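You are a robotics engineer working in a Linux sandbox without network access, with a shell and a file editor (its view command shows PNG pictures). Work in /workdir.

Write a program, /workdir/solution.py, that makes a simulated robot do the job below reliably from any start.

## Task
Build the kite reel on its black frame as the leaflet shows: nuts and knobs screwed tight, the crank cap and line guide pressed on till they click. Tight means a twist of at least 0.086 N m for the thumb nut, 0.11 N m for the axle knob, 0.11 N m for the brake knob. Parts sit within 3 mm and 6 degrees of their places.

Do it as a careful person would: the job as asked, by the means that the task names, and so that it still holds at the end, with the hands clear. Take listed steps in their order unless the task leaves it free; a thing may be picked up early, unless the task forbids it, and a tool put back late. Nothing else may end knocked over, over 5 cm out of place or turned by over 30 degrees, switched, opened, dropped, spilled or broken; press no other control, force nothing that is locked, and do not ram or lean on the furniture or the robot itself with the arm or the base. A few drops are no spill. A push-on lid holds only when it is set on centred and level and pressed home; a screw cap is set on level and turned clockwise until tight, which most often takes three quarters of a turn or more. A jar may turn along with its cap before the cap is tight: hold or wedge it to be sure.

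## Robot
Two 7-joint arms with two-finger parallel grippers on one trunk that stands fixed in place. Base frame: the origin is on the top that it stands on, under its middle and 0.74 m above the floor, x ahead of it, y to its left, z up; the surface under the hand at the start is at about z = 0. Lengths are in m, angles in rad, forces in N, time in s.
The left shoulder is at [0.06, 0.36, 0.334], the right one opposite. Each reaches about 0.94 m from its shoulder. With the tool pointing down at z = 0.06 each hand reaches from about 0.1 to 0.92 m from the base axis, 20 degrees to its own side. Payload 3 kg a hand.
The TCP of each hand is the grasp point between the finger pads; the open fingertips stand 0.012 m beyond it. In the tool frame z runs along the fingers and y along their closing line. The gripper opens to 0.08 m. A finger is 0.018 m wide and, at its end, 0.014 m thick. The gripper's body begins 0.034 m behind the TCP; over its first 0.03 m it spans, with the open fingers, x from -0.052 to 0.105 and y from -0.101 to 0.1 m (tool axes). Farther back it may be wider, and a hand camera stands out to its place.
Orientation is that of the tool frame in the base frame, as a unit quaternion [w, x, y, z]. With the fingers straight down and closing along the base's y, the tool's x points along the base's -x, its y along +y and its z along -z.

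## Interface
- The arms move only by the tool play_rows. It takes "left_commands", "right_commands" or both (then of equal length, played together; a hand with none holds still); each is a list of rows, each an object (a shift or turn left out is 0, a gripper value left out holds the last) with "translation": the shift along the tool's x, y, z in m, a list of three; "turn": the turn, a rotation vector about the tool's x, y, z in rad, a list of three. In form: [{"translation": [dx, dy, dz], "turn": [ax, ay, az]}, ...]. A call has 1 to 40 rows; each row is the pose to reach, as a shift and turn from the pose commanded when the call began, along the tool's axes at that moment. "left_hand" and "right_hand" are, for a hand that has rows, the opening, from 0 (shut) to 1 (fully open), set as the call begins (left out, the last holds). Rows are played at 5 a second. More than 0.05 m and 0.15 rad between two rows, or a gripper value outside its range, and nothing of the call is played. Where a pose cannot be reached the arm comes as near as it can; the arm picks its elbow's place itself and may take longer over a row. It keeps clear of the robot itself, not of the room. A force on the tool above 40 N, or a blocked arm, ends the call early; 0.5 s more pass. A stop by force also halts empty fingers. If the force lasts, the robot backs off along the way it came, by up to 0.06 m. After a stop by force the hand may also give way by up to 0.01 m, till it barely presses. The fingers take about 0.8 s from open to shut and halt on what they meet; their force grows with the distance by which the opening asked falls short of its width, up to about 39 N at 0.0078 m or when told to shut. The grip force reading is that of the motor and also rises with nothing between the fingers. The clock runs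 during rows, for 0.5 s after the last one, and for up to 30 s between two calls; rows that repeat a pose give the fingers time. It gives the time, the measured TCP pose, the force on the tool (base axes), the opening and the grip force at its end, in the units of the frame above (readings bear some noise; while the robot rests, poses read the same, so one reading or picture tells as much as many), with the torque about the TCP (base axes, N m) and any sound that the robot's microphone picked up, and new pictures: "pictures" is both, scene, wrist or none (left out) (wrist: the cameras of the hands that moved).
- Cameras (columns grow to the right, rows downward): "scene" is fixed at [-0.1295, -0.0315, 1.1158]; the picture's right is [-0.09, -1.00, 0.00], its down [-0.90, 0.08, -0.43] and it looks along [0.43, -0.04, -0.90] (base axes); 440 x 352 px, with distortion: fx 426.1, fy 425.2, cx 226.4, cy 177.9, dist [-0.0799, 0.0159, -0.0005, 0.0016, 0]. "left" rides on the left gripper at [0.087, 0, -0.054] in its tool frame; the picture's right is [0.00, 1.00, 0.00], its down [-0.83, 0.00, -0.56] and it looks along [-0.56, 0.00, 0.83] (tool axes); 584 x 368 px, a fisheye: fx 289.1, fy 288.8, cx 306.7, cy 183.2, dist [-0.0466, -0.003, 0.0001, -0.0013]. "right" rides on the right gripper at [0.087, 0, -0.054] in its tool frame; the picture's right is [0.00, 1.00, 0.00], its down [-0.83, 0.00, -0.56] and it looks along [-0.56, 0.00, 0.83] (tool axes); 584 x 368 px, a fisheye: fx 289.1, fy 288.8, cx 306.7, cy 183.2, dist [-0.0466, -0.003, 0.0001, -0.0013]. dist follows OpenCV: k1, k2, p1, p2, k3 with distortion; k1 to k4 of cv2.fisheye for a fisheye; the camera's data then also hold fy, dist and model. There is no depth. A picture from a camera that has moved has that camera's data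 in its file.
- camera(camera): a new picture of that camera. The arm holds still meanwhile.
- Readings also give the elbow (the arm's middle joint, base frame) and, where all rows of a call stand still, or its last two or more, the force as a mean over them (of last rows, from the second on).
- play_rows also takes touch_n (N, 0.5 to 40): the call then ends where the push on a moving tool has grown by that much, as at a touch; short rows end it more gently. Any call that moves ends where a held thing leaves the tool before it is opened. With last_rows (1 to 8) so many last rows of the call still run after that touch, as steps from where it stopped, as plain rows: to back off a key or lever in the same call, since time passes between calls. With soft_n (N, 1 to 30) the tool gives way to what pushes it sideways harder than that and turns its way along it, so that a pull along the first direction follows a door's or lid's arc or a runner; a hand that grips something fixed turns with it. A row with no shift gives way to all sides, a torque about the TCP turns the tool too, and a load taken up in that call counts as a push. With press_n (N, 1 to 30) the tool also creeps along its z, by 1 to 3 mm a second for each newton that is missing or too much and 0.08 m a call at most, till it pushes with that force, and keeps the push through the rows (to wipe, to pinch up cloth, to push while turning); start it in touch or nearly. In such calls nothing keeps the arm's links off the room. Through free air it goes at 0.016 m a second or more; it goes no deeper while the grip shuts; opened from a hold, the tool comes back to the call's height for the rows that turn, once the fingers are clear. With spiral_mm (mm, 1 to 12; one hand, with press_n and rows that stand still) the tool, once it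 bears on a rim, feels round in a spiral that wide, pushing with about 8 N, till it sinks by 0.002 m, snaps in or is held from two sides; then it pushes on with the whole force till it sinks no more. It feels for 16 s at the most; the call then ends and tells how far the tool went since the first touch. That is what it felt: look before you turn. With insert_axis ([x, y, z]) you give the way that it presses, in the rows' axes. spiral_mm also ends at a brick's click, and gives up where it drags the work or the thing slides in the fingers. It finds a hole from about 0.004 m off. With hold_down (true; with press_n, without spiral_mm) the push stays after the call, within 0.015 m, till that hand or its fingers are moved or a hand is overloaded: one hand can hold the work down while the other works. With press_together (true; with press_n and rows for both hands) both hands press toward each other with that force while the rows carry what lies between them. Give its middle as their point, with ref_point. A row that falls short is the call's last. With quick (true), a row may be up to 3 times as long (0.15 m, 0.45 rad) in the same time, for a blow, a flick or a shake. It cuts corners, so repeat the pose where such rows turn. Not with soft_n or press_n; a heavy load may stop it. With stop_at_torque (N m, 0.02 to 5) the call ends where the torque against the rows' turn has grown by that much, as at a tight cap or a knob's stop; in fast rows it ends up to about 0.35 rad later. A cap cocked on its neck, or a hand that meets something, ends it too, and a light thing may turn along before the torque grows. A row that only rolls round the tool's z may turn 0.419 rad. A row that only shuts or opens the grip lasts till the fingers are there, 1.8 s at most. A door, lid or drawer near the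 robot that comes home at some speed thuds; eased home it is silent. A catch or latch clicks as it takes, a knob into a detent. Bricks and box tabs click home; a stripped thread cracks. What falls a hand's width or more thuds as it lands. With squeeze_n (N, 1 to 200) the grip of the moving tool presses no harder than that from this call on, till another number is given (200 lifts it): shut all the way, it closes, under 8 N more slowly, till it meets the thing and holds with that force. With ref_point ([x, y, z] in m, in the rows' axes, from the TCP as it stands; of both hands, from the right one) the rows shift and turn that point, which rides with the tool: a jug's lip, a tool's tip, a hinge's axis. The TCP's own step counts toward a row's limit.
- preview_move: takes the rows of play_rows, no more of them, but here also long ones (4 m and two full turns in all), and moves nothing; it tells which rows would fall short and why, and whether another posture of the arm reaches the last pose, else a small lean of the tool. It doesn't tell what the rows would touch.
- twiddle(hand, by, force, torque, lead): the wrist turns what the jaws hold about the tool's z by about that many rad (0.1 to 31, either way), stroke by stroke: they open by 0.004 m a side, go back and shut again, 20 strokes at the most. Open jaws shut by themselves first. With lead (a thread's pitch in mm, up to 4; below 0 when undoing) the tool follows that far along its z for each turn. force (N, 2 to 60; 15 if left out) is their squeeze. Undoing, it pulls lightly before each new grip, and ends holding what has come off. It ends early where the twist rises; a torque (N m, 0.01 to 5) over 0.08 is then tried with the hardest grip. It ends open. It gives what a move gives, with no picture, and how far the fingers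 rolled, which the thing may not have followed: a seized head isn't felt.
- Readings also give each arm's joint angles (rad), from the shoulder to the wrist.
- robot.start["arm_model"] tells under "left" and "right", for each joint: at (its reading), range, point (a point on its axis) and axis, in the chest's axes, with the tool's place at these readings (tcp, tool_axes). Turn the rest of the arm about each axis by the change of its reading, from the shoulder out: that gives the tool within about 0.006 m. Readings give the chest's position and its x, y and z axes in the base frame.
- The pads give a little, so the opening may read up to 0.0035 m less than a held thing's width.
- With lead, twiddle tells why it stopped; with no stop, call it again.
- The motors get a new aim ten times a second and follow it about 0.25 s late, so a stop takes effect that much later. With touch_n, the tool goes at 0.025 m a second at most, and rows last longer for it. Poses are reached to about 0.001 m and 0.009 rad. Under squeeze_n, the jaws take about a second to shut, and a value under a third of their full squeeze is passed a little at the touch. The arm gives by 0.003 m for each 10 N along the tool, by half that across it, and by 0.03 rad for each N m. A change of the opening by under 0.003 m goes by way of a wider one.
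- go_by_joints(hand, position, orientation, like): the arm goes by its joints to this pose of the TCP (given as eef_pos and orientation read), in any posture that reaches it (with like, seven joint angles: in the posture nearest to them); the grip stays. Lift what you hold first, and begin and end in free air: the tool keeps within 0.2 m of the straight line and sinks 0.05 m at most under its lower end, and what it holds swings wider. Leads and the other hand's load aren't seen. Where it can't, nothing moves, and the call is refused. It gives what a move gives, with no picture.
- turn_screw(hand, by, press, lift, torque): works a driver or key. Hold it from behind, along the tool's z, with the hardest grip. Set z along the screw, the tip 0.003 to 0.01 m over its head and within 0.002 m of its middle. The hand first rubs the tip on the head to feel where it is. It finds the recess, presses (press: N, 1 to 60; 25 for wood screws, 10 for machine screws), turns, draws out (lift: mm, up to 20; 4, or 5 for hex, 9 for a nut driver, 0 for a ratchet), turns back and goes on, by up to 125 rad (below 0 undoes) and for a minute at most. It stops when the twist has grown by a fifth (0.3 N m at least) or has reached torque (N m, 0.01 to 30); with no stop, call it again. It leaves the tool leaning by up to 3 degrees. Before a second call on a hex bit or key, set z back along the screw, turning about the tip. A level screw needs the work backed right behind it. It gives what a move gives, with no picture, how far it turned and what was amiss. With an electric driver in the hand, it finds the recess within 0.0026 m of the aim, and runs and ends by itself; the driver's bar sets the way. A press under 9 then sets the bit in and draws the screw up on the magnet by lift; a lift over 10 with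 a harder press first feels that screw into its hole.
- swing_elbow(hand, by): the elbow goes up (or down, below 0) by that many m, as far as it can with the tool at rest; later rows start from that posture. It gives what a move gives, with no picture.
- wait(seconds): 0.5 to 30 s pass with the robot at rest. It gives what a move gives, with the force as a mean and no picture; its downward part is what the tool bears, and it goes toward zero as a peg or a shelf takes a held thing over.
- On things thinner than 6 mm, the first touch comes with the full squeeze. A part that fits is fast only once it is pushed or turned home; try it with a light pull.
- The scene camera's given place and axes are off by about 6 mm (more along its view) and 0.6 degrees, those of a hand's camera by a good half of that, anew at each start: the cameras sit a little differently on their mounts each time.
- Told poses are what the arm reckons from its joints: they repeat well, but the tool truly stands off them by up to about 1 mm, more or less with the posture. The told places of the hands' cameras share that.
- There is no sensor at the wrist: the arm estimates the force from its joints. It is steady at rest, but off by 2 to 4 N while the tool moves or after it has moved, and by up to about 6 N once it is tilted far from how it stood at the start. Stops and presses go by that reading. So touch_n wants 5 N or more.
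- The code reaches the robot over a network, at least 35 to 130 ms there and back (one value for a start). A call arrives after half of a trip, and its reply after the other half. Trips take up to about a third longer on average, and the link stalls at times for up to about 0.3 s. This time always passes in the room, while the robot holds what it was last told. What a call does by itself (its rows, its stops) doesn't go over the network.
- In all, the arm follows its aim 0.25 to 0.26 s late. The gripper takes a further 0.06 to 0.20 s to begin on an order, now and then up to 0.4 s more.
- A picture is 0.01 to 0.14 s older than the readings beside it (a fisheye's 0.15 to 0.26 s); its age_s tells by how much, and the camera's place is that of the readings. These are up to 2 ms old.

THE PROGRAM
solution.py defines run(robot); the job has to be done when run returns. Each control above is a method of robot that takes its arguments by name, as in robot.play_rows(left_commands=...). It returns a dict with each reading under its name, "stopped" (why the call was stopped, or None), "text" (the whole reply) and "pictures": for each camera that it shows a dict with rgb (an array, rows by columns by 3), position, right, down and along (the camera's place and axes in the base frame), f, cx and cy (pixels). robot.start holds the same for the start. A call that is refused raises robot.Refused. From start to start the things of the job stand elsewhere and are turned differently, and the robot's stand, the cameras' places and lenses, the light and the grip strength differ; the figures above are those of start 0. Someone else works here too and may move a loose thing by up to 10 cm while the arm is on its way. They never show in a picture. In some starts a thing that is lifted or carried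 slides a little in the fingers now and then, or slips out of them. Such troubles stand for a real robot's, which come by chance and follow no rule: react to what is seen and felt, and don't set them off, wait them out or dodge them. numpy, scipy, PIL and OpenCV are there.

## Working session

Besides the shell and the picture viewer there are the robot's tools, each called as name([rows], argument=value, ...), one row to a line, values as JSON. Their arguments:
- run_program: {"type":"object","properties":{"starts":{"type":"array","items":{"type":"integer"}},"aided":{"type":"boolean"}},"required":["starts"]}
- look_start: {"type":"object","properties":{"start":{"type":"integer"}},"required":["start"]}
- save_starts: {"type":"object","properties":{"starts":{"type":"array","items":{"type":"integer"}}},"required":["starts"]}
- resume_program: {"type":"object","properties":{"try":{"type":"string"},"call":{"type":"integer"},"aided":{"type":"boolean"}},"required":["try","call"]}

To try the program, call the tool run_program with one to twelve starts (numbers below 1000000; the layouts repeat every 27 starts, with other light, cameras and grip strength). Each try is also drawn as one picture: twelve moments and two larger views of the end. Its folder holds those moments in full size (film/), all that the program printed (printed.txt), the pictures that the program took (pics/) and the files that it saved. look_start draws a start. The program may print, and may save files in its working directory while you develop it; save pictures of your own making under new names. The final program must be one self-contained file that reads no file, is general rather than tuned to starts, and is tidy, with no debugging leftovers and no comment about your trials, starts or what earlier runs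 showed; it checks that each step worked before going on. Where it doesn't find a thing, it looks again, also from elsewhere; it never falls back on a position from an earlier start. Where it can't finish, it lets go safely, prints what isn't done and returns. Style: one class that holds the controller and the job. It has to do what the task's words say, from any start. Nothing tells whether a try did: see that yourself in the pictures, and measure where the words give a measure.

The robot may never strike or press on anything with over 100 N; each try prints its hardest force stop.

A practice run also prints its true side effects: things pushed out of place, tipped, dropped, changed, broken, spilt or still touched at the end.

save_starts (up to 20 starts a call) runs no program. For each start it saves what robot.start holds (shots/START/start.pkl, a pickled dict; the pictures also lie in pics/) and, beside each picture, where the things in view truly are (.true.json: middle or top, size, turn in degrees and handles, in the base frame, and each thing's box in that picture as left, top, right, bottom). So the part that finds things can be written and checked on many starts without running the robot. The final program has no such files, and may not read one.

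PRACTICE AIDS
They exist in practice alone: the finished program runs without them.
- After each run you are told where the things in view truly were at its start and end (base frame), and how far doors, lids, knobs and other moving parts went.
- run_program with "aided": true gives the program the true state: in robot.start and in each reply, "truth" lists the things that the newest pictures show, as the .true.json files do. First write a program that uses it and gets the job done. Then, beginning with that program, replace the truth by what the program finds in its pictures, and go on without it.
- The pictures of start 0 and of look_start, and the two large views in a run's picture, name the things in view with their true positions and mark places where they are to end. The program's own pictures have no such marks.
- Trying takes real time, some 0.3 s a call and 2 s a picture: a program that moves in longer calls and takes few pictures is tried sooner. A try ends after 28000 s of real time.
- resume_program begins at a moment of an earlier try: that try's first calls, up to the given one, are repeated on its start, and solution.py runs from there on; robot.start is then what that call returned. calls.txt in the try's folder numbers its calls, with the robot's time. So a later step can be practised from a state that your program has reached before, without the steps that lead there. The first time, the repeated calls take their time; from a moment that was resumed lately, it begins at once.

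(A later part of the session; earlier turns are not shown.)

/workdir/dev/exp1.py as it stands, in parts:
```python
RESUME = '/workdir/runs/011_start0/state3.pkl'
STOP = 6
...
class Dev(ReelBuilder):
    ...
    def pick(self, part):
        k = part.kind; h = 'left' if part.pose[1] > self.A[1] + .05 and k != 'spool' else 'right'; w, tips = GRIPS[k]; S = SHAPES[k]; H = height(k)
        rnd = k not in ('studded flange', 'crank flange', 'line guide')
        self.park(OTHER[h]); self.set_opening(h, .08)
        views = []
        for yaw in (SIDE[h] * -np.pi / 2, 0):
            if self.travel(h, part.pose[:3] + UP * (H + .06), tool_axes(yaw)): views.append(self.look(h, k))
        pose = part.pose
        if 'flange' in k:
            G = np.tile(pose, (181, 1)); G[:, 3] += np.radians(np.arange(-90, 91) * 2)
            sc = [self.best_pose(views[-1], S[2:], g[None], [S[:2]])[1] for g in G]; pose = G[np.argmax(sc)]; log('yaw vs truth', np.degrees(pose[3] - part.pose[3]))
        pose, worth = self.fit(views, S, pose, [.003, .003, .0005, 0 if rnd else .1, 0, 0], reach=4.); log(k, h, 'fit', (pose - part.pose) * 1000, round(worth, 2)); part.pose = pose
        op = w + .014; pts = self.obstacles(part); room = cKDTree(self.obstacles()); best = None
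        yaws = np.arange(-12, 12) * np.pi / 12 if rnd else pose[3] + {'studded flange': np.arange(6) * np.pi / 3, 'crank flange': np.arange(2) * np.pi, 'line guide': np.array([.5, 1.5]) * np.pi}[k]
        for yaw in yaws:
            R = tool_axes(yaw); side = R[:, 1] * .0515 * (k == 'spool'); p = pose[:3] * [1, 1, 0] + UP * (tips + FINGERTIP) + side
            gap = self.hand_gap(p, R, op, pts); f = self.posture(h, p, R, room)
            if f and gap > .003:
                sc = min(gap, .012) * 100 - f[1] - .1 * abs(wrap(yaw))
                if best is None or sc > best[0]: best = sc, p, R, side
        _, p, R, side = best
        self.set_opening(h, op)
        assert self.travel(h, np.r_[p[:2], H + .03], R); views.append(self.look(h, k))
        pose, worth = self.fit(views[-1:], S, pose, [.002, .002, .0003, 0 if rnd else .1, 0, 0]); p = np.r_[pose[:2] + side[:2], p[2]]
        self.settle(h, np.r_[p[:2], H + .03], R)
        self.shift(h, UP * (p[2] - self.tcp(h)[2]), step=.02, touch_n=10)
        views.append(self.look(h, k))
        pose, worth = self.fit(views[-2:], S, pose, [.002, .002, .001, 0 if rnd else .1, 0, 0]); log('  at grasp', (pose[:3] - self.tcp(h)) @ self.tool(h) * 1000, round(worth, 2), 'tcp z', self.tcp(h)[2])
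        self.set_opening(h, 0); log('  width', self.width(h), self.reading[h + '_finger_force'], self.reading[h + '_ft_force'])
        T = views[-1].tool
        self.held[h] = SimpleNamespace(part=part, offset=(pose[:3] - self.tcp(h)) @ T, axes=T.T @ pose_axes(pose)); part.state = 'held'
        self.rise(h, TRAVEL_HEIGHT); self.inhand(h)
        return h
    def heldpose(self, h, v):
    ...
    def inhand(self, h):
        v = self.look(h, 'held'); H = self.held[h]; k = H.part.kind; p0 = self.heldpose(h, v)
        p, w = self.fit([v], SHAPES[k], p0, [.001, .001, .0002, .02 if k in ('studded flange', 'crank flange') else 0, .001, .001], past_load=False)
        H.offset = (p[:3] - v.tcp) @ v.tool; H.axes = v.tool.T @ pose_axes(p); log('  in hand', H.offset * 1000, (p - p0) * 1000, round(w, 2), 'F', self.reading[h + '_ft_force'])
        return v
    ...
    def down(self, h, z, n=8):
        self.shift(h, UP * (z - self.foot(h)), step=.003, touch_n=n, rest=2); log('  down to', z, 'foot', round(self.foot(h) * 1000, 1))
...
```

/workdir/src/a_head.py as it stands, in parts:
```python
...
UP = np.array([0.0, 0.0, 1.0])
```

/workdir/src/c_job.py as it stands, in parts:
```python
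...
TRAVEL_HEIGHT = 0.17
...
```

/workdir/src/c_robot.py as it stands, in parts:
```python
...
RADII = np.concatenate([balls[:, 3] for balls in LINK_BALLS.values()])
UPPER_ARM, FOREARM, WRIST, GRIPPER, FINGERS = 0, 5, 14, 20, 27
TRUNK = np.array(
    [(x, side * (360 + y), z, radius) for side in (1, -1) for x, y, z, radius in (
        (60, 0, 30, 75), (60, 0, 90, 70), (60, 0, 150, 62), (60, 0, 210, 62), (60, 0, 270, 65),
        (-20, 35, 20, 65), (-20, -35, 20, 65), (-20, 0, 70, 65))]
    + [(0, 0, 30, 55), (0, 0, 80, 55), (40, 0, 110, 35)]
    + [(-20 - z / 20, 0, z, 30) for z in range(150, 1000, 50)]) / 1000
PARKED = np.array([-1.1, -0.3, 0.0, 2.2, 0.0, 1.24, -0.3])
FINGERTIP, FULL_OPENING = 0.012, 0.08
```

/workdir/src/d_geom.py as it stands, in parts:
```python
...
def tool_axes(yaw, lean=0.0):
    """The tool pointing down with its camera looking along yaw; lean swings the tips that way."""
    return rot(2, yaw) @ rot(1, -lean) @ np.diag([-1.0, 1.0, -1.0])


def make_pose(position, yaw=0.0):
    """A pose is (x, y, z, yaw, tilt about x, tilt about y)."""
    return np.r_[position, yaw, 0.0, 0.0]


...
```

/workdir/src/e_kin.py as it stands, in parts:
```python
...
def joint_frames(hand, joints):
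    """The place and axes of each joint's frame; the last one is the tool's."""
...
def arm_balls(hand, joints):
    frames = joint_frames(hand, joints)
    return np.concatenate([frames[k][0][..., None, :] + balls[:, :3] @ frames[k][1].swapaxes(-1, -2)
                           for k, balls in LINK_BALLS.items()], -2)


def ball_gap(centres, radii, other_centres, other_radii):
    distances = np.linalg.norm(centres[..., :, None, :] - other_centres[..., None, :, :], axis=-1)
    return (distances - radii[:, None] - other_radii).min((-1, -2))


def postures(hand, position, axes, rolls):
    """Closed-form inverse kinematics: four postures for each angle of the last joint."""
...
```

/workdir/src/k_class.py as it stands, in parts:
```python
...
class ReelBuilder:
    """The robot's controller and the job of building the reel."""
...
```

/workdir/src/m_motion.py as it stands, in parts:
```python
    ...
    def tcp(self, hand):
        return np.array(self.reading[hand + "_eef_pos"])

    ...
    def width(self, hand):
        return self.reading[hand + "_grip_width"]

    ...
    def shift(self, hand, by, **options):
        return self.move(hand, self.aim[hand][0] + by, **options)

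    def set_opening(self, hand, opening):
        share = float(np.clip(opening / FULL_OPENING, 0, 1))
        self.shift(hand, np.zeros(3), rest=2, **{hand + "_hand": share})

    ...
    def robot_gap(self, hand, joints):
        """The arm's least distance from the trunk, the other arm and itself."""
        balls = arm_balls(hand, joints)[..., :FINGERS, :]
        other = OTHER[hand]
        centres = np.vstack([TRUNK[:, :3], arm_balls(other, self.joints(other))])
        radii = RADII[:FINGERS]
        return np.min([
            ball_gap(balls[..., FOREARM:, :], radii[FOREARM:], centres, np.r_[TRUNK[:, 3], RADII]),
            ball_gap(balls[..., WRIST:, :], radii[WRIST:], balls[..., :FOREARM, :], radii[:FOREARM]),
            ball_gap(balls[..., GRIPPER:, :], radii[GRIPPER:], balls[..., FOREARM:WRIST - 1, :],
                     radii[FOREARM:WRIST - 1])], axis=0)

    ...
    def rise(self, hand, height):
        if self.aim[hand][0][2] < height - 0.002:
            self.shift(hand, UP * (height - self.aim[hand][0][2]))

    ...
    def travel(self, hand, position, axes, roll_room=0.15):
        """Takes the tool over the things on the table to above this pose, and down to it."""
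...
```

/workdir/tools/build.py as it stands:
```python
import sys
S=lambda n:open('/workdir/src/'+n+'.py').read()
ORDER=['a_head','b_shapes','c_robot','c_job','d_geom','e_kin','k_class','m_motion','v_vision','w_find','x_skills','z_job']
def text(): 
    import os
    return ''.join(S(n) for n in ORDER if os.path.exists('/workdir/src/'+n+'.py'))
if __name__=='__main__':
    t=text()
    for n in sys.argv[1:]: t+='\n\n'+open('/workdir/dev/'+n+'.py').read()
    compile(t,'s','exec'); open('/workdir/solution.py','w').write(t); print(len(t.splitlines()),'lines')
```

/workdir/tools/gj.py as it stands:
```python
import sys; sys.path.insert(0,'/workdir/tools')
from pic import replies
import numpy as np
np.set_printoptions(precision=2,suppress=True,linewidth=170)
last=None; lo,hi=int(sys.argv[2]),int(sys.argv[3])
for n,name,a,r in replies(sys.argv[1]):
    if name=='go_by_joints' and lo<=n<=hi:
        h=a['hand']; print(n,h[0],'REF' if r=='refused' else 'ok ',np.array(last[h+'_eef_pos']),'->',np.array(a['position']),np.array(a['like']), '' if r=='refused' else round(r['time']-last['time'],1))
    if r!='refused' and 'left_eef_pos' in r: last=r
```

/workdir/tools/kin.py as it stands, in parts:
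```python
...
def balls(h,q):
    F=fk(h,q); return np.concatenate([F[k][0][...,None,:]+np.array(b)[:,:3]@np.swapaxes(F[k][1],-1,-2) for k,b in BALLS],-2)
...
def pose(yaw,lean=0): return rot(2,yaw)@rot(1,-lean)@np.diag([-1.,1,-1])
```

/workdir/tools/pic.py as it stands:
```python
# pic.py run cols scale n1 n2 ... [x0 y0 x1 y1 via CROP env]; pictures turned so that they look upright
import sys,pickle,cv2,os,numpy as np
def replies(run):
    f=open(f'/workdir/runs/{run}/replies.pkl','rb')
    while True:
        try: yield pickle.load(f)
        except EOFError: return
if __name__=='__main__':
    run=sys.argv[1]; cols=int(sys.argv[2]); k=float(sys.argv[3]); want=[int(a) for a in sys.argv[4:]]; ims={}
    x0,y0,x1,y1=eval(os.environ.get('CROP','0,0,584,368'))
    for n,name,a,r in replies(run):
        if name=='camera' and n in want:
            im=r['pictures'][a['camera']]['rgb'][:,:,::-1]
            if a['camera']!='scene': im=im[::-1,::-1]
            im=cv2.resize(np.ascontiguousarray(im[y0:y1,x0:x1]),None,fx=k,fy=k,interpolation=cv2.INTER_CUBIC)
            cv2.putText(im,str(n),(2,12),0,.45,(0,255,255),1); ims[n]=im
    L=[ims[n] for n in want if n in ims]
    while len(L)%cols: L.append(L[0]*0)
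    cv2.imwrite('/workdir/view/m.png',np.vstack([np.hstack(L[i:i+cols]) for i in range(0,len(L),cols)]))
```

resume_program(try="012_start0", call=206)

```text
start 0: the program ran to its end; ended at 288 s after 15 calls; force stops 0; side effects: none; picture: runs/013_start0/film.png
truly, at the start (base frame, m): reel spacer middle [0.451, -0.102, 0.005], turned -179.0 degrees; studded flange middle [0.429, 0.158, 0.022], turned -86.0 degrees; line spool middle [0.254, 0.297, 0.013], turned -49.0 degrees; crank flange middle [0.42, -0.374, 0.023], turned 40.0 degrees; ball bearing middle [0.445, 0.366, 0.004], turned -153.0 degrees; ball bearing middle [0.497, -0.064, 0.004], turned 21.0 degrees; crank grip middle [0.244, -0.064, 0.017], turned -37.0 degrees; thumb nut middle [0.25, -0.182, 0.009], turned 112.0 degrees; thumb nut middle [0.408, -0.221, 0.009], turned -7.0 degrees; thumb nut middle [0.409, -0.514, 0.009], turned -22.0 degrees; axle knob middle [0.527, -0.573, 0.01], turned -166.0 degrees; brake knob middle [0.332, -0.597, 0.011], turned -93.0 degrees; crank cap middle [0.224, 0.156, 0.006], turned 74.0 degrees; line guide middle [0.228, -0.108, 0.02], turned 159.0 degrees; leaflet middle [0.646, -0.096, 0.133], turned -90.0 degrees; reel frame middle [0.335, -0.107, 0.048], turned -90.0 degrees
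truly, at the end (base frame, m): studded flange middle [0.335, -0.06, 0.052], turned -90.0 degrees; line spool middle [0.254, 0.297, 0.013], turned -49.0 degrees; crank flange middle [0.42, -0.374, 0.023], turned 40.0 degrees; ball bearing middle [0.335, -0.06, 0.05], turned -164.0 degrees; ball bearing middle [0.497, -0.064, 0.004], turned 21.0 degrees; crank grip middle [0.244, -0.064, 0.017], turned -37.0 degrees; thumb nut middle [0.25, -0.182, 0.009], turned 112.0 degrees; thumb nut middle [0.408, -0.221, 0.009], turned -7.0 degrees; thumb nut middle [0.409, -0.514, 0.009], turned -22.0 degrees; axle knob middle [0.527, -0.573, 0.01], turned -166.0 degrees; brake knob middle [0.332, -0.597, 0.011], turned -93.0 degrees; crank cap middle [0.224, 0.156, 0.006], turned 74.0 degrees; line guide middle [0.228, -0.108, 0.02], turned 159.0 degrees; small hub middle [0.26, 0.86, 0.02], turned -80.0 degrees; reel frame middle [0.335, -0.107, 0.048], turned -90.0 degrees
[0.2995 0.2002 0.2004] [ 1.208  0.337 -0.044  1.974  0.019  0.833  0.55 ]
(0.3, 0.24, 0.17) ['every row is in reach']
(0.3, 0.28, 0.17) ['every row is in reach']
(0.25, 0.3, 0.17) ['every row is in reach']
(0.3, 0.27, 0.03) ['every row is in reach']
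(0.25, 0.3, 0.03) ['every row is in reach']
(0.4, 0.3, 0.17) ['every row is in reach']
(0.4, 0.4, 0.17) ['right hand would fall short: row 8 (row 8: the arm is stretched; short by 0.027 m and 0.0 rad; no clear posture reaches the last pose from here; it does with the tool turned by [0.524, -0.087, 0.0] rad about the base axes)']
(0.45, 0.45, 0.1) ['right hand would fall short: row 6, 7, 8 (row 6: the arm is stretched; short by 0.02 m and 0.0 rad; no clear posture reaches the last pose from here)']
(0.35, 0.4, 0.1) ['right hand would fall short: row 8 (row 8: the arm is stretched; short by 0.009 m and 0.0 rad; no clear posture reaches the last pose from here; it does with the tool turned by [0.524, -0.087, 0.0] rad about the base axes)']
(0.3, 0.22, 0.17) ok [1.264, 0.435, -0.091, 1.909, 0.052, 0.801, 0.539]
(0.3, 0.24, 0.17) ok [1.267, 0.485, -0.084, 1.829, 0.051, 0.833, 0.553]
(0.3, 0.26, 0.17) ok [0.93, 0.555, 0.309, 1.744, -0.213, 0.874, 0.726]
(0.3, 0.28, 0.17) ok [0.955, 0.611, 0.304, 1.653, -0.22, 0.915, 0.735]
(0.4, 0.3, 0.17) ok [1.066, 0.785, 0.04, 1.314, -0.03, 1.047, 0.508]
(0.4, 0.4, 0.17) it found no way there; nothing moved
```

```bash
cd /workdir && cat > dev/probe.py <<'E'
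np.set_printoptions(precision=2, suppress=True, linewidth=170)
def run(robot):
    b = ReelBuilder(robot); h = 'right'
    R = tool_axes(-1.0)
    def go(q):
        p, A = joint_frames(h, q)[6]
        try: r = robot.go_by_joints(hand=h, position=p.tolist(), orientation=np.roll(Rotation.from_matrix(A).as_quat(), 1).tolist(), like=q.tolist()); return np.abs(np.array(r['right_joint angles']) - q).max()
        except robot.Refused as e: return None
    for tgt in [(.3,.22,.17),(.3,.28,.17),(.25,.3,.17),(.36,.3,.17),(.22,.15,.17),(.3,.28,.27)]:
        Q = postures(h, np.array(tgt), R, np.arange(-3, 2, .01)); Q = Q[np.isfinite(Q).all(1)]; Q = Q[(Q[:, 1] > 0) & (np.abs(Q[:, 4]) < 1.2)]
        out = []
        for q3 in (.6, .4, .2, .1, 0, -.2):
            q = Q[np.abs(Q[:, 2] - q3).argmin()]; e = go(q); B = arm_balls(h, q)
            out.append(f"{q[0]:.2f}/{q[2]:.1f}:{'REF' if e is None else round(e,2)} m{ball_gap(B[3:], RADII[3:], TRUNK[16:, :3], TRUNK[16:, 3]):.3f}")
        print(tgt, ' '.join(out))
E
python3 tools/build.py probe
```

```text
621 lines
```

resume_program(try="012_start0", call=206)

```text
start 0: the program ran to its end; ended at 322 s after 36 calls; force stops 0; side effects: none; picture: runs/014_start0/film.png
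truly, at the start (base frame, m): reel spacer middle [0.451, -0.102, 0.005], turned -179.0 degrees; studded flange middle [0.429, 0.158, 0.022], turned -86.0 degrees; line spool middle [0.254, 0.297, 0.013], turned -49.0 degrees; crank flange middle [0.42, -0.374, 0.023], turned 40.0 degrees; ball bearing middle [0.445, 0.366, 0.004], turned -153.0 degrees; ball bearing middle [0.497, -0.064, 0.004], turned 21.0 degrees; crank grip middle [0.244, -0.064, 0.017], turned -37.0 degrees; thumb nut middle [0.25, -0.182, 0.009], turned 112.0 degrees; thumb nut middle [0.408, -0.221, 0.009], turned -7.0 degrees; thumb nut middle [0.409, -0.514, 0.009], turned -22.0 degrees; axle knob middle [0.527, -0.573, 0.01], turned -166.0 degrees; brake knob middle [0.332, -0.597, 0.011], turned -93.0 degrees; crank cap middle [0.224, 0.156, 0.006], turned 74.0 degrees; line guide middle [0.228, -0.108, 0.02], turned 159.0 degrees; leaflet middle [0.646, -0.096, 0.133], turned -90.0 degrees; reel frame middle [0.335, -0.107, 0.048], turned -90.0 degrees
truly, at the end (base frame, m): studded flange middle [0.335, -0.06, 0.052], turned -90.0 degrees; line spool middle [0.254, 0.297, 0.013], turned -49.0 degrees; crank flange middle [0.42, -0.374, 0.023], turned 40.0 degrees; ball bearing middle [0.335, -0.06, 0.05], turned -164.0 degrees; ball bearing middle [0.497, -0.064, 0.004], turned 21.0 degrees; crank grip middle [0.244, -0.064, 0.017], turned -37.0 degrees; thumb nut middle [0.408, -0.221, 0.009], turned -7.0 degrees; thumb nut middle [0.409, -0.514, 0.009], turned -22.0 degrees; axle knob middle [0.527, -0.573, 0.01], turned -166.0 degrees; brake knob middle [0.332, -0.597, 0.011], turned -93.0 degrees; crank cap middle [0.224, 0.156, 0.006], turned 74.0 degrees; line guide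 middle [0.228, -0.108, 0.02], turned 159.0 degrees; small hub middle [0.26, 0.86, 0.02], turned -80.0 degrees
(0.3, 0.22, 0.17) 1.62/-0.5:0.02 m0.066 1.62/-0.5:0.02 m0.066 1.62/-0.5:0.02 m0.066 1.62/-0.5:0.02 m0.066 1.62/-0.5:0.02 m0.066 1.62/-0.5:0.02 m0.066
(0.3, 0.28, 0.17) 1.64/-0.5:REF m0.033 1.64/-0.5:REF m0.033 1.64/-0.5:REF m0.033 1.64/-0.5:REF m0.033 1.64/-0.5:REF m0.033 1.64/-0.5:REF m0.033
(0.25, 0.3, 0.17) 1.85/-0.7:REF m0.004 1.85/-0.7:REF m0.004 1.85/-0.7:REF m0.004 1.85/-0.7:REF m0.004 1.85/-0.7:REF m0.004 1.85/-0.7:REF m0.004
(0.36, 0.3, 0.17) 1.42/-0.4:0.04 m0.058 1.42/-0.4:0.01 m0.058 1.42/-0.4:0.01 m0.058 1.42/-0.4:0.01 m0.058 1.42/-0.4:0.01 m0.058 1.42/-0.4:0.01 m0.058
(0.22, 0.15, 0.17) 0.57/2.0:3.13 m0.136 2.17/-0.9:0.04 m0.039 2.17/-0.9:0.01 m0.039 2.17/-0.9:0.05 m0.039 2.17/-0.9:0.03 m0.039 2.17/-0.9:0.06 m0.039
(0.3, 0.28, 0.27) 1.76/-0.7:0.04 m0.041 1.76/-0.7:0.04 m0.041 1.76/-0.7:0.04 m0.041 1.76/-0.7:0.04 m0.041 1.76/-0.7:0.04 m0.041 1.76/-0.7:0.04 m0.041
```

```bash
cd /workdir && python3 - <<'E'
import sys; sys.path.insert(0,'.')
import solution as s, numpy as np
np.set_printoptions(precision=3,suppress=True,linewidth=170)
O=s.arm_balls('left',s.PARKED)
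def rep(tag,q):
    q=np.array(q); B=s.arm_balls('right',q); out=[]
    for name,C,R in (('mast',s.TRUNK[16:,:3],s.TRUNK[16:,3]),('lbase',s.TRUNK[:8,:3],s.TRUNK[:8,3]),('larm',O,s.RADII)):
        D=np.linalg.norm(B[:,None]-C,axis=-1)-s.RADII[:,None]-R; i,j=np.unravel_index(D.argmin(),D.shape); out.append(f'{name} {D.min():.3f} ball{i} {B[i]}')
    print(tag,*out)
rep('REF',[1.22,.6,-.01,1.63,.01,.91,-3.25]); rep('REF',[1.2,.59,.09,1.65,-.07,.9,-.25]); rep('REF',[1.14,.6,.16,1.65,-.12,.91,1.35])
rep('ok ',[1.267,.485,-.084,1.829,.051,.833,.553]); rep('ok ',[.955,.611,.304,1.653,-.22,.915,.735]); rep('ok ',[1.066,.785,.04,1.314,-.03,1.047,.508])
for tgt,t in [((.3,.22,.17),'ok '),((.3,.28,.17),'REF'),((.25,.3,.17),'REF'),((.36,.3,.17),'ok '),((.22,.15,.17),'ok '),((.3,.28,.27),'ok ')]:
    Q=s.postures('right',np.array(tgt),s.tool_axes(-1.),np.arange(-3,2,.01)); Q=Q[np.isfinite(Q).all(1)]; Q=Q[(Q[:,1]>0)&(np.abs(Q[:,4])<1.2)]; rep(t,Q[np.abs(Q[:,2]).argmin()])
E
```

```text
REF mast 0.091 ball5 [ 0.094 -0.109  0.548] lbase 0.086 ball20 [0.234 0.303 0.237] larm 0.035 ball13 [0.21  0.226 0.378]
REF mast 0.090 ball5 [ 0.089 -0.114  0.554] lbase 0.047 ball24 [0.189 0.296 0.236] larm 0.010 ball18 [0.199 0.296 0.296]
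REF mast 0.098 ball5 [ 0.098 -0.115  0.554] lbase 0.047 ball25 [0.172 0.294 0.223] larm 0.016 ball13 [0.176 0.224 0.374]
ok  mast 0.098 ball5 [ 0.081 -0.132  0.573] lbase 0.112 ball24 [0.26  0.298 0.234] larm 0.062 ball13 [0.205 0.186 0.377]
ok  mast 0.131 ball5 [ 0.131 -0.126  0.557] lbase 0.103 ball24 [0.259 0.337 0.233] larm 0.050 ball13 [0.216 0.209 0.376]
ok  mast 0.120 ball5 [ 0.144 -0.087  0.501] lbase 0.168 ball13 [0.303 0.25  0.377] larm 0.096 ball13 [0.303 0.25  0.377]
ok  mast 0.066 ball5 [ 0.038 -0.127  0.568] lbase 0.122 ball25 [0.253 0.293 0.226] larm 0.062 ball13 [0.197 0.182 0.377]
REF mast 0.033 ball5 [ 0.033 -0.09   0.524] lbase 0.090 ball13 [0.197 0.242 0.377] larm 0.015 ball13 [0.197 0.242 0.377]
REF mast 0.004 ball5 [-0.009 -0.084  0.504] lbase 0.049 ball13 [0.147 0.262 0.377] larm -0.027 ball13 [0.147 0.262 0.377]
ok  mast 0.058 ball5 [ 0.081 -0.073  0.498] lbase 0.125 ball13 [0.257 0.262 0.377] larm 0.051 ball13 [0.257 0.262 0.377]
ok  mast 0.039 ball9 [ 0.075 -0.017  0.528] lbase 0.095 ball25 [0.173 0.223 0.226] larm 0.082 ball25 [0.173 0.223 0.226]
ok  mast 0.041 ball5 [ 0.021 -0.109  0.546] lbase 0.115 ball25 [0.253 0.353 0.326] larm 0.059 ball25 [0.253 0.353 0.326]
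```

```bash
cd /workdir && python3 - <<'E'
p='src/m_motion.py'; t=open(p).read()
t=t.replace('''        radii = RADII[:FINGERS]
        return np.min([
            ball_gap(balls[..., FOREARM:, :], radii[FOREARM:], centres, np.r_[TRUNK[:, 3], RADII]),''','''        radii, sizes = RADII[:FINGERS], np.r_[TRUNK[:, 3], RADII + ARM_MARGIN]
        return np.min([
            ball_gap(balls[..., FOREARM:, :], radii[FOREARM:], centres, sizes),''')
open(p,'w').write(t)
p='src/c_robot.py'; t=open(p).read()
t=t.replace("FINGERTIP, FULL_OPENING = 0.012, 0.08","FINGERTIP, FULL_OPENING, ARM_MARGIN = 0.012, 0.08, 0.045")
open(p,'w').write(t)
p='dev/exp1.py'; t=open(p).read()
t=t.replace("if self.travel(h, part.pose[:3] + UP * (H + .06), tool_axes(yaw)): views","if self.travel(h, part.pose[:3] + UP * (H + .06) + np.array([.05, -.04, .03]) * (k == 'spool'), tool_axes(yaw + np.pi * (k == 'spool'))): views")
open(p,'w').write(t)
E
python3 tools/build.py proxy exp1
```

```text
796 lines
```

resume_program(try="011_start0", call=200, aided=true)

```text
start 0: the program crashed; ended at 367 s after 83 calls; force stops 0; side effects: none; picture: runs/015_start0/film.png
truly, at the start (base frame, m): reel spacer middle [0.451, -0.102, 0.005], turned -179.0 degrees; studded flange middle [0.429, 0.158, 0.022], turned -86.0 degrees; line spool middle [0.254, 0.297, 0.013], turned -49.0 degrees; crank flange middle [0.42, -0.374, 0.023], turned 40.0 degrees; ball bearing middle [0.445, 0.366, 0.004], turned -153.0 degrees; ball bearing middle [0.497, -0.064, 0.004], turned 21.0 degrees; crank grip middle [0.244, -0.064, 0.017], turned -37.0 degrees; thumb nut middle [0.25, -0.182, 0.009], turned 112.0 degrees; thumb nut middle [0.408, -0.221, 0.009], turned -7.0 degrees; thumb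 nut middle [0.409, -0.514, 0.009], turned -22.0 degrees; axle knob middle [0.527, -0.573, 0.01], turned -166.0 degrees; brake knob middle [0.332, -0.597, 0.011], turned -93.0 degrees; crank cap middle [0.224, 0.156, 0.006], turned 74.0 degrees; line guide middle [0.228, -0.108, 0.02], turned 159.0 degrees; leaflet middle [0.646, -0.096, 0.133], turned -90.0 degrees; reel frame middle [0.335, -0.107, 0.048], turned -90.0 degrees
truly, at the end (base frame, m): studded flange middle [0.335, -0.061, 0.052], turned -89.0 degrees; line spool middle [0.335, -0.061, 0.047], turned 101.0 degrees; crank flange middle [0.417, -0.373, 0.023], turned 40.0 degrees; ball bearing middle [0.335, -0.061, 0.049], turned -164.0 degrees; ball bearing middle [0.497, -0.064, 0.004], turned 21.0 degrees; crank grip middle [0.244, -0.064, 0.017], turned -37.0 degrees; thumb nut middle [0.25, -0.182, 0.009], turned 112.0 degrees; thumb nut middle [0.408, -0.221, 0.009], turned -7.0 degrees; thumb nut middle [0.409, -0.514, 0.009], turned -22.0 degrees; axle knob middle [0.527, -0.573, 0.01], turned -166.0 degrees; brake knob middle [0.332, -0.597, 0.011], turned -93.0 degrees; crank cap middle [0.224, 0.156, 0.006], turned 74.0 degrees; line guide middle [0.228, -0.108, 0.02], turned 159.0 degrees; reel frame middle [0.335, -0.108, 0.048], turned -90.0 degrees; leaflet middle [0.646, -0.096, 0.133], turned -90.0 degrees
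Traceback (most recent call last):
  File "solution.py", line 793, in run
    log('== step', i, k, 'call', b.robot.n, 't', b.reading['time']); b.step(k, i)
                                                                     ~~~~~~^^^^^^
  File "solution.py", line 760, in step
    self.over(h, A, .093, self.yaw - rel); self.sink(h, .06); self.release(h, make_pose(A + UP * .06, self.yaw))
    ~~~~~~~~~^^^^^^^^^^^^^^^^^^^^^^^^^^^^
  File "solution.py", line 716, in over
    assert self.travel(h, np.r_[xy[:2], z + .01] - R @ H.offset, R, roll_room)
           ~~~~~~~~~~~^^^^^^^^^^^^^^^^^^^^^^^^^^^^^^^^^^^^^^^^^^^^^^^^^^^^^^^^
AssertionError
```

```bash
cd /workdir && cat runs/015_start0/log.txt | cut -c1-600
```

```text
== step 3 spool call 200 t 265.6
spool right fit [ 0.54 -0.59 -0.96  0.    0.    0.  ] 0.54
   #220 play_rows {'touch_n': 10} [280.1 251.8  27. ] F [-0.1, -0.9, 1.6] T [0.18, 0.1, 0.12] w 0.0274 
  at grasp [ -0.04 -51.37  27.74] 0.52 tcp z 0.027
  width 0.0133 38.4 [0.0, -0.6, 0.8]
  in hand [ -0.28 -50.06  27.77] [ 0.56 -1.25 -0.12  0.   -0.34 -0.41] 0.4 F [-0.3, 0.1, -1.0]
  in hand [  0.08 -51.18  27.52] [-0.36 -1.12  0.25  0.   -0.09 -0.05] 0.43 F [-0.1, -1.6, -0.4]
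  settled [0.38 0.01 0.28]
   #239 play_rows {'touch_n': 6} [335.2 -10.   60.6] F [0.0, -0.8, 1.3] T [0.15, -0.03, 0.16] w 0.0133 stopped in row 22 (right hand): TOUCH
  down to 0.032 foot 33.4
  TRUTH line spool [0.335, -0.061, 0.047] [0.034, 0.06] 101.0 0
  TRUTH reel frame [0.335, -0.108, 0.048] [0.006, 0.09] -90.0 0
== step 4 crank flange call 247 t 326.9
  reel yaw [180.   179.88] [0.71 0.03 0.72] 0.52
yaw vs truth -90.0
crank flange right fit [   -0.09    -1.28    -1.03 -1555.62     0.       0.  ] 0.71
   #276 play_rows {'touch_n': 10} [ 419.9 -375.3   18.7] F [0.0, -1.2, 0.9] T [0.02, -0.02, 0.21] w 0.0475 
  at grasp [-0.02  0.11 19.54] 0.66 tcp z 0.0189
  width 0.0335 39.0 [0.4, -1.3, 0.3]
  in hand [-0.24 -0.28 19.55] [-0.12 -0.42 -0.01 -3.33 -0.01  0.01] 0.1 F [-1.0, -0.6, -1.0]
   #283 go_by_joints {'hand': 'right'} [ 419.6 -375.2  170.4] F [-0.9, -0.7, -1.0] T [0.08, -0.05, -0.12] w 0.0 stopped (right hand): the held thing left the tool; the commanded pose is now the measured one
```

```bash
cd /workdir && cat > tools/seq.py <<'E'
import sys; sys.path.insert(0,'/workdir/tools')
from pic import replies
import numpy as np
np.set_printoptions(precision=1,suppress=True,linewidth=170)
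lo,hi=int(sys.argv[2]),int(sys.argv[3]); h='right'
for n,name,a,r in replies(sys.argv[1]):
    h=a.get('hand') or a.get('camera') or ('left' if 'left_commands' in a else 'right' if 'right_commands' in a else h)
    if lo<=n<=hi and r!='refused' and 'left_eef_pos' in r and (name!='wait' or len(sys.argv)>4):
        print(n,name[:5],h[0],r['time'],np.array(r[h+'_eef_pos'])*1000,'F',r[h+'_ft_force'],'w',r[h+'_grip_width'],r[h+'_finger_force'],{k:(round(v,3) if isinstance(v,float) else v) for k,v in a.items() if k in('touch_n','press_n','left_hand','right_hand','by')},(r['stopped'] or '')[:70])
E
python3 tools/seq.py 015_start0 276 283 w; python3 tools/pic.py 015_start0 2 1 278 282 243 246
```

```text
276 play_ r 360.8 [ 419.9 -375.3   18.7] F [0.0, -1.2, 0.9] w 0.0475 0.0 {'touch_n': 10} 
277 wait r 361.9 [ 419.9 -375.3   18.9] F [0.0, -1.3, 0.9] w 0.0475 0.1 {} 
279 play_ r 363.5 [ 419.9 -375.3   18.9] F [0.4, -1.3, 0.3] w 0.0335 39.0 {'right_hand': 0.0} 
280 play_ r 364.9 [ 419.4 -375.3  170.5] F [-0.7, -0.5, -1.1] w 0.0 29.9 {} 
281 wait r 366.0 [ 419.6 -375.2  170.3] F [-1.0, -0.6, -1.0] w 0.0 30.3 {} 
283 go_by r 367.0 [ 419.6 -375.2  170.4] F [-0.9, -0.7, -1.0] w 0.0 30.2 {} stopped (right hand): the held thing left the tool; the commanded pose
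```

View /workdir/view/m.png

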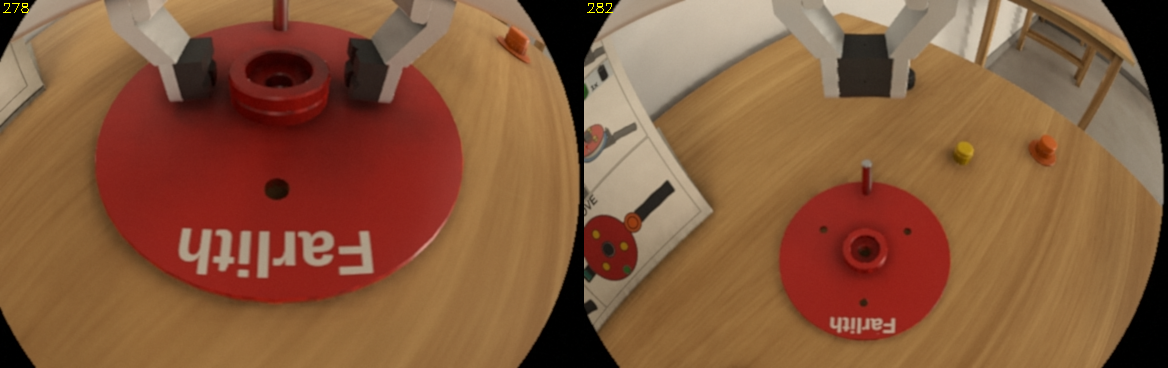

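```bash
cd /workdir && python3 - <<'E'
p='dev/exp1.py'; t=open(p).read()
t=t.replace("""        self.rise(h, TRAVEL_HEIGHT); self.inhand(h)
        return h""","""        self.shift(h, UP * .02, step=.005); self.shift(h, UP * (TRAVEL_HEIGHT - self.tcp(h)[2]), step=.02)
        if self.width(h) < w / 2:
            log('  LOST'); self.held[h] = None; part.state = 'loose'; self.shift(h, np.zeros(3)); return self.pick(part)
        self.inhand(h)
        return h""")
t=t.replace("011_start0/state3","015_start0/state4")
t=t.replace("G[:, 3] += np.radians(np.arange(-90, 91) * 2)","G[:, 3] += np.radians(np.arange(-90, 91) * 2)")
open(p,'w').write(t)
E
python3 tools/build.py proxy exp1
```

```text
799 lines
```

resume_program(try="015_start0", call=247, aided=true)

```text
start 0: the program crashed; ended at 403 s after 63 calls; force stops 0; side effects: none; picture: runs/016_start0/film.png
truly, at the start (base frame, m): reel spacer middle [0.451, -0.102, 0.005], turned -179.0 degrees; studded flange middle [0.429, 0.158, 0.022], turned -86.0 degrees; line spool middle [0.254, 0.297, 0.013], turned -49.0 degrees; crank flange middle [0.42, -0.374, 0.023], turned 40.0 degrees; ball bearing middle [0.445, 0.366, 0.004], turned -153.0 degrees; ball bearing middle [0.497, -0.064, 0.004], turned 21.0 degrees; crank grip middle [0.244, -0.064, 0.017], turned -37.0 degrees; thumb nut middle [0.25, -0.182, 0.009], turned 112.0 degrees; thumb nut middle [0.408, -0.221, 0.009], turned -7.0 degrees; thumb nut middle [0.409, -0.514, 0.009], turned -22.0 degrees; axle knob middle [0.527, -0.573, 0.01], turned -166.0 degrees; brake knob middle [0.332, -0.597, 0.011], turned -93.0 degrees; crank cap middle [0.224, 0.156, 0.006], turned 74.0 degrees; line guide middle [0.228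, -0.108, 0.02], turned 159.0 degrees; leaflet middle [0.646, -0.096, 0.133], turned -90.0 degrees; reel frame middle [0.335, -0.107, 0.048], turned -90.0 degrees
truly, at the end (base frame, m): studded flange middle [0.335, -0.061, 0.052], turned -91.0 degrees; line spool middle [0.335, -0.061, 0.047], turned 99.0 degrees; crank flange middle [0.335, -0.06, 0.083], turned -91.0 degrees; ball bearing middle [0.335, -0.061, 0.049], turned -165.0 degrees; ball bearing middle [0.497, -0.064, 0.004], turned 21.0 degrees; crank grip middle [0.244, -0.064, 0.017], turned -37.0 degrees; thumb nut middle [0.25, -0.182, 0.009], turned 112.0 degrees; thumb nut middle [0.408, -0.221, 0.009], turned -7.0 degrees; thumb nut middle [0.409, -0.514, 0.009], turned -22.0 degrees; axle knob middle [0.527, -0.573, 0.01], turned -166.0 degrees; crank cap middle [0.224, 0.156, 0.006], turned 74.0 degrees; line guide middle [0.228, -0.108, 0.02], turned 159.0 degrees; leaflet middle [0.646, -0.096, 0.133], turned -90.0 degrees; reel frame middle [0.335, -0.108, 0.048], turned -90.0 degrees
Traceback (most recent call last):
  File "solution.py", line 796, in run
    log('== step', i, k, 'call', b.robot.n, 't', b.reading['time']); b.step(k, i)
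                                                                     ~~~~~~^^^^^^
  File "solution.py", line 750, in step
    h = self.pick(part); A = self.frame[h][:3] * [1, 1, 0]; H = self.held[h]
  File "solution.py", line 693, in pick
    _, p, R, side = best
    ^^^^^^^^^^^^^
TypeError: cannot unpack non-iterable NoneType object
```

```bash
cd /workdir && cat runs/016_start0/log.txt | cut -c1-600
```

```text
== step 4 crank flange call 247 t 327.0
  reel yaw [180.   179.67] [0.75 0.1  0.87] 0.5
yaw vs truth -90.0
crank flange right fit [   -0.16    -1.14    -1.04 -1554.71     0.       0.  ] 0.72
   #272 play_rows {'touch_n': 10} [ 419.5 -375.2   18. ] F [-1.3, -1.0, 0.1] T [0.08, -0.07, 0.14] w 0.0475 
  at grasp [-0.37  0.5  18.54] 0.63 tcp z 0.0179
  width 0.0335 39.2 [-1.2, -0.7, 0.5]
  in hand [-0.28 -0.17 18.63] [-0.45 -0.37 -0.1   9.01 -0.46 -0.01] 0.57 F [0.9, -0.6, -1.7]
  in hand [ 0.48  0.65 18.83] [ 0.75 -0.83 -0.19  0.29 -0.44  0.3 ] 0.43 F [-0.6, -1.7, 0.2]
  settled [ 0.14 -0.47 -0.33]
   #292 play_rows {'touch_n': 6} [335.  -59.9  77.9] F [-0.6, -0.8, 1.0] T [0.2, 0.03, 0.06] w 0.0335 stopped in row 14 (right hand): TOUCH
  down to 0.057999999999999996 foot 59.1
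  TRUTH crank flange [0.335, -0.06, 0.083] [0.06, 0.106] -91.0 0
  TRUTH reel frame [0.335, -0.108, 0.048] [0.006, 0.09] -90.0 0
== step 5 bearing call 300 t 389.7
bearing right fit [ 0.44 -1.03 -0.23  0.    0.    0.  ] 0.5
```

```bash
cd /workdir && python3 - <<'E'
p='dev/exp1.py'; t=open(p).read()
t=t.replace("""        for yaw in yaws:
            R = tool_axes(yaw); side = R[:, 1] * .0515 * (k == 'spool'); p = pose[:3] * [1, 1, 0] + UP * (tips + FINGERTIP) + side
""","""        for lean, yaw in product((0, -.2, -.35, .3), yaws):
            if best and lean and not best[4]: break
            R = tool_axes(yaw, lean); side = R[:, 1] * .0515 * (k == 'spool'); p = pose[:3] * [1, 1, 0] + UP * (tips + FINGERTIP) + side
            if lean: p = pose[:3] * [1, 1, 0] + UP * (.001 + .009 * abs(np.sin(lean))) - R[:, 2] * FINGERTIP; side = (p - pose[:3]) * [1, 1, 0]
""").replace("best = sc, p, R, side","best = sc, p, R, side, lean").replace("_, p, R, side = best","_, p, R, side, lean = best; log('  grasp lean', lean)")
t=t.replace("""        self.inhand(h)
        return h""","""        self.inhand(h)
        if lean:
            spot = np.array([.42, -.32, 0]); assert self.travel(h, spot + UP * .01 - R @ self.held[h].offset, R); self.down(h, -.003, 6)
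            self.set_opening(h, op); part.pose = make_pose(spot); part.state = 'loose'; self.held[h] = None; self.rise(h, .1); return self.pick(part)
        return h""")
t=t.replace("015_start0/state4","016_start0/state5")
open(p,'w').write(t)
E
python3 tools/build.py proxy exp1
```

```text
804 lines
```

resume_program(try="016_start0", call=300, aided=true)

```text
start 0: the program ran to its end; ended at 619 s after 170 calls; force stops 0; side effects: none; picture: runs/017_start0/film.png
truly, at the start (base frame, m): reel spacer middle [0.451, -0.102, 0.005], turned -179.0 degrees; studded flange middle [0.429, 0.158, 0.022], turned -86.0 degrees; line spool middle [0.254, 0.297, 0.013], turned -49.0 degrees; crank flange middle [0.42, -0.374, 0.023], turned 40.0 degrees; ball bearing middle [0.445, 0.366, 0.004], turned -153.0 degrees; ball bearing middle [0.497, -0.064, 0.004], turned 21.0 degrees; crank grip middle [0.244, -0.064, 0.017], turned -37.0 degrees; thumb nut middle [0.25, -0.182, 0.009], turned 112.0 degrees; thumb nut middle [0.408, -0.221, 0.009], turned -7.0 degrees; thumb nut middle [0.409, -0.514, 0.009], turned -22.0 degrees; axle knob middle [0.527, -0.573, 0.01], turned -166.0 degrees; brake knob middle [0.332, -0.597, 0.011], turned -93.0 degrees; crank cap middle [0.224, 0.156, 0.006], turned 74.0 degrees; line guide middle [0.228, -0.108, 0.02], turned 159.0 degrees; leaflet middle [0.646, -0.096, 0.133], turned -90.0 degrees; reel frame middle [0.335, -0.107, 0.048], turned -90.0 degrees
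truly, at the end (base frame, m): studded flange middle [0.336, -0.059, 0.052], turned -90.0 degrees; crank flange middle [0.336, -0.059, 0.083], turned -91.0 degrees; ball bearing middle [0.336, -0.059, 0.073], turned 9.0 degrees; crank grip middle [0.244, -0.064, 0.017], turned -37.0 degrees; thumb nut middle [0.304, -0.096, 0.073], turned 114.0 degrees; thumb nut middle [0.408, -0.221, 0.009], turned -7.0 degrees; thumb nut middle [0.409, -0.514, 0.009], turned -22.0 degrees; axle knob middle [0.527, -0.573, 0.01], turned -166.0 degrees; brake knob middle [0.332, -0.597, 0.011], turned -93.0 degrees; crank cap middle [0.224, 0.156, 0.006], turned 74.0 degrees; line guide middle [0.228, -0.108, 0.02], turned 159.0 degrees; small hub middle [0.26, 0.86, 0.02], turned -80.0 degrees
```

```bash
cd /workdir && cat runs/017_start0/log.txt | cut -c1-600
```

```text
== step 5 bearing call 300 t 389.8
bearing right fit [ 0.93 -0.83 -0.84  0.    0.    0.  ] 0.65
  grasp lean -0.35
   #320 play_rows {'touch_n': 10} [493.8 -67.1  15.3] F [0.6, -1.0, 0.8] T [0.01, 0.04, 0.06] w 0.0356 
  at grasp [-3.04  0.61 17.71] 0.67 tcp z 0.0155
  width 0.0202 39.4 [0.5, -1.1, 0.9]
  in hand [-3.35  0.98 17.53] [-0.08 -0.51 -0.03  0.    0.05 -0.06] 0.78 F [-0.1, -2.2, -0.3]
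   REFUSED go_by_joints it found no way there; nothing moved
   #332 play_rows {'touch_n': 6} [ 417.4 -320.5   14.6] F [0.5, -1.0, 0.9] T [0.04, 0.07, 0.16] w 0.0202 stopped in row 7 (right hand): TOUCH
  down to -0.003 foot -3.0
bearing right fit [-0.11 -0.52  0.02  0.    0.    0.  ] 0.37
  grasp lean 0
   #361 play_rows {'touch_n': 10} [ 419.4 -321.1   14.6] F [-0.2, -1.2, 1.0] T [0.22, 0.08, 0.22] w 0.0356 
  at grasp [ 0.07  0.56 14.48] 0.36 tcp z 0.0149
  width 0.0202 38.9 [-0.1, -1.2, 0.9]
  in hand [-0.52  0.54 14.37] [ 0.58 -0.01  0.02  0.   -0.    0.04] 0.38 F [0.6, -1.8, -2.0]
  in hand [-0.77  0.58 14.32] [ 0.25  0.04  0.05  0.    0.   -0.01] 0.49 F [0.1, -0.5, 0.6]
  settled [-0.07 -0.04  0.18]
   #376 play_rows {'touch_n': 6} [334.3 -61.7  93.9] F [-0.8, 0.0, -0.2] T [0.05, 0.04, 0.1] w 0.0202 stopped in row 7 (right hand): TOUCH
  down to 0.07 foot 79.6
   #377 play_rows {'press_n': 10, 'spiral_mm': 2} [334.5 -59.4  88.1] F [-3.6, -4.3, 9.8] T [0.25, 0.08, 0.09] w 0.0202 the right tool went since the first touch: [-0.0004, 0.0017, -0.0018]
  spiral foot 73.8
  TRUTH ball bearing [0.336, -0.059, 0.073] [0.07, 0.077] 15.0 0
  TRUTH reel frame [0.335, -0.107, 0.048] [0.006, 0.09] -90.0 0
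== step 6 thumb nut call 385 t 514.6
  reel yaw [179.67 180.23] [0.43 0.64 0.87] 0.4
thumb nut right fit [0. 0. 0. 0. 0. 0.] 0.0
  grasp lean -0.2
   #404 play_rows {'touch_n': 10} [ 251.3 -180.5   14.7] F [0.9, -1.2, 0.7] T [0.21, 0.27, 0.27] w 0.0331 
  at grasp [-0.3  -0.36 14.7 ] 0.4 tcp z 0.0148
  width 0.0176 38.9 [1.0, -1.3, 0.7]
  in hand [-0.23 -0.43 14.7 ] [ 0.03 -0.12  0.02  0.   -0.   -0.  ] 0.44 F [0.3, -1.3, -1.1]
   #415 play_rows {'touch_n': 6} [ 421.2 -317.1   14.6] F [0.8, -0.3, 0.1] T [0.05, 0.29, 0.13] w 0.0176 stopped in row 6 (right hand): TOUCH
  down to -0.003 foot 0.1
thumb nut right fit [0.07 0.   0.4  0.   0.   0.  ] 0.43
  grasp lean 0
   #441 play_rows {'touch_n': 10} [ 420.6 -320.    18.1] F [0.5, -1.9, 0.5] T [0.24, 0.01, 0.23] w 0.0328 
  at grasp [ 0.08  0.48 17.04] 0.37 tcp z 0.018
  width 0.0176 38.4 [1.2, -1.8, -0.2]
  in hand [-0.22 -0.01 17.1 ] [ 0.5  -0.5   0.04  0.   -0.    0.03] 0.35 F [0.0, -1.5, -2.0]
  in hand [-0.85 -0.08 17.05] [-0.11  0.63  0.05  0.    0.01  0.01] 0.27 F [1.2, -0.5, 0.1]
  settled [ 0.17 -0.19  0.15]
   #455 play_rows {'touch_n': 6} [315.1 -98.2  89.5] F [0.9, -0.9, 1.5] T [0.2, 0.1, 0.27] w 0.0176 stopped in row 4 (right hand): TOUCH
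  down to 0.064 foot 72.5
   #458 twiddle {'hand': 'right', 'by': 1.4, 'lead': 0.8, 'torque': 0.15} [315.1 -98.2  89.5] F [1.6, 0.3, -0.4] T [0.06, 0.27, 0.13] w 0.0292 fingers rolled: 1.396 | strokes: 2
  q7 -1.033 0.365 foot 72.5
   #459 twiddle {'hand': 'right', 'by': 3, 'lead': 0.8, 'torque': 0.15} [315.1 -98.   92.4] F [1.9, 0.2, 0.3] T [0.18, 0.21, 0.1] w 0.0 fingers rolled: 0.0 | strokes: 0 | stopped: the jaws are shut, and hold nothing
  q7 0.365 0.367 foot 75.4
  TRUTH thumb nut [0.304, -0.096, 0.073] [0.061, 0.085] 114.0 90
  TRUTH reel frame [0.335, -0.107, 0.048] [0.006, 0.09] -90.0 0
```

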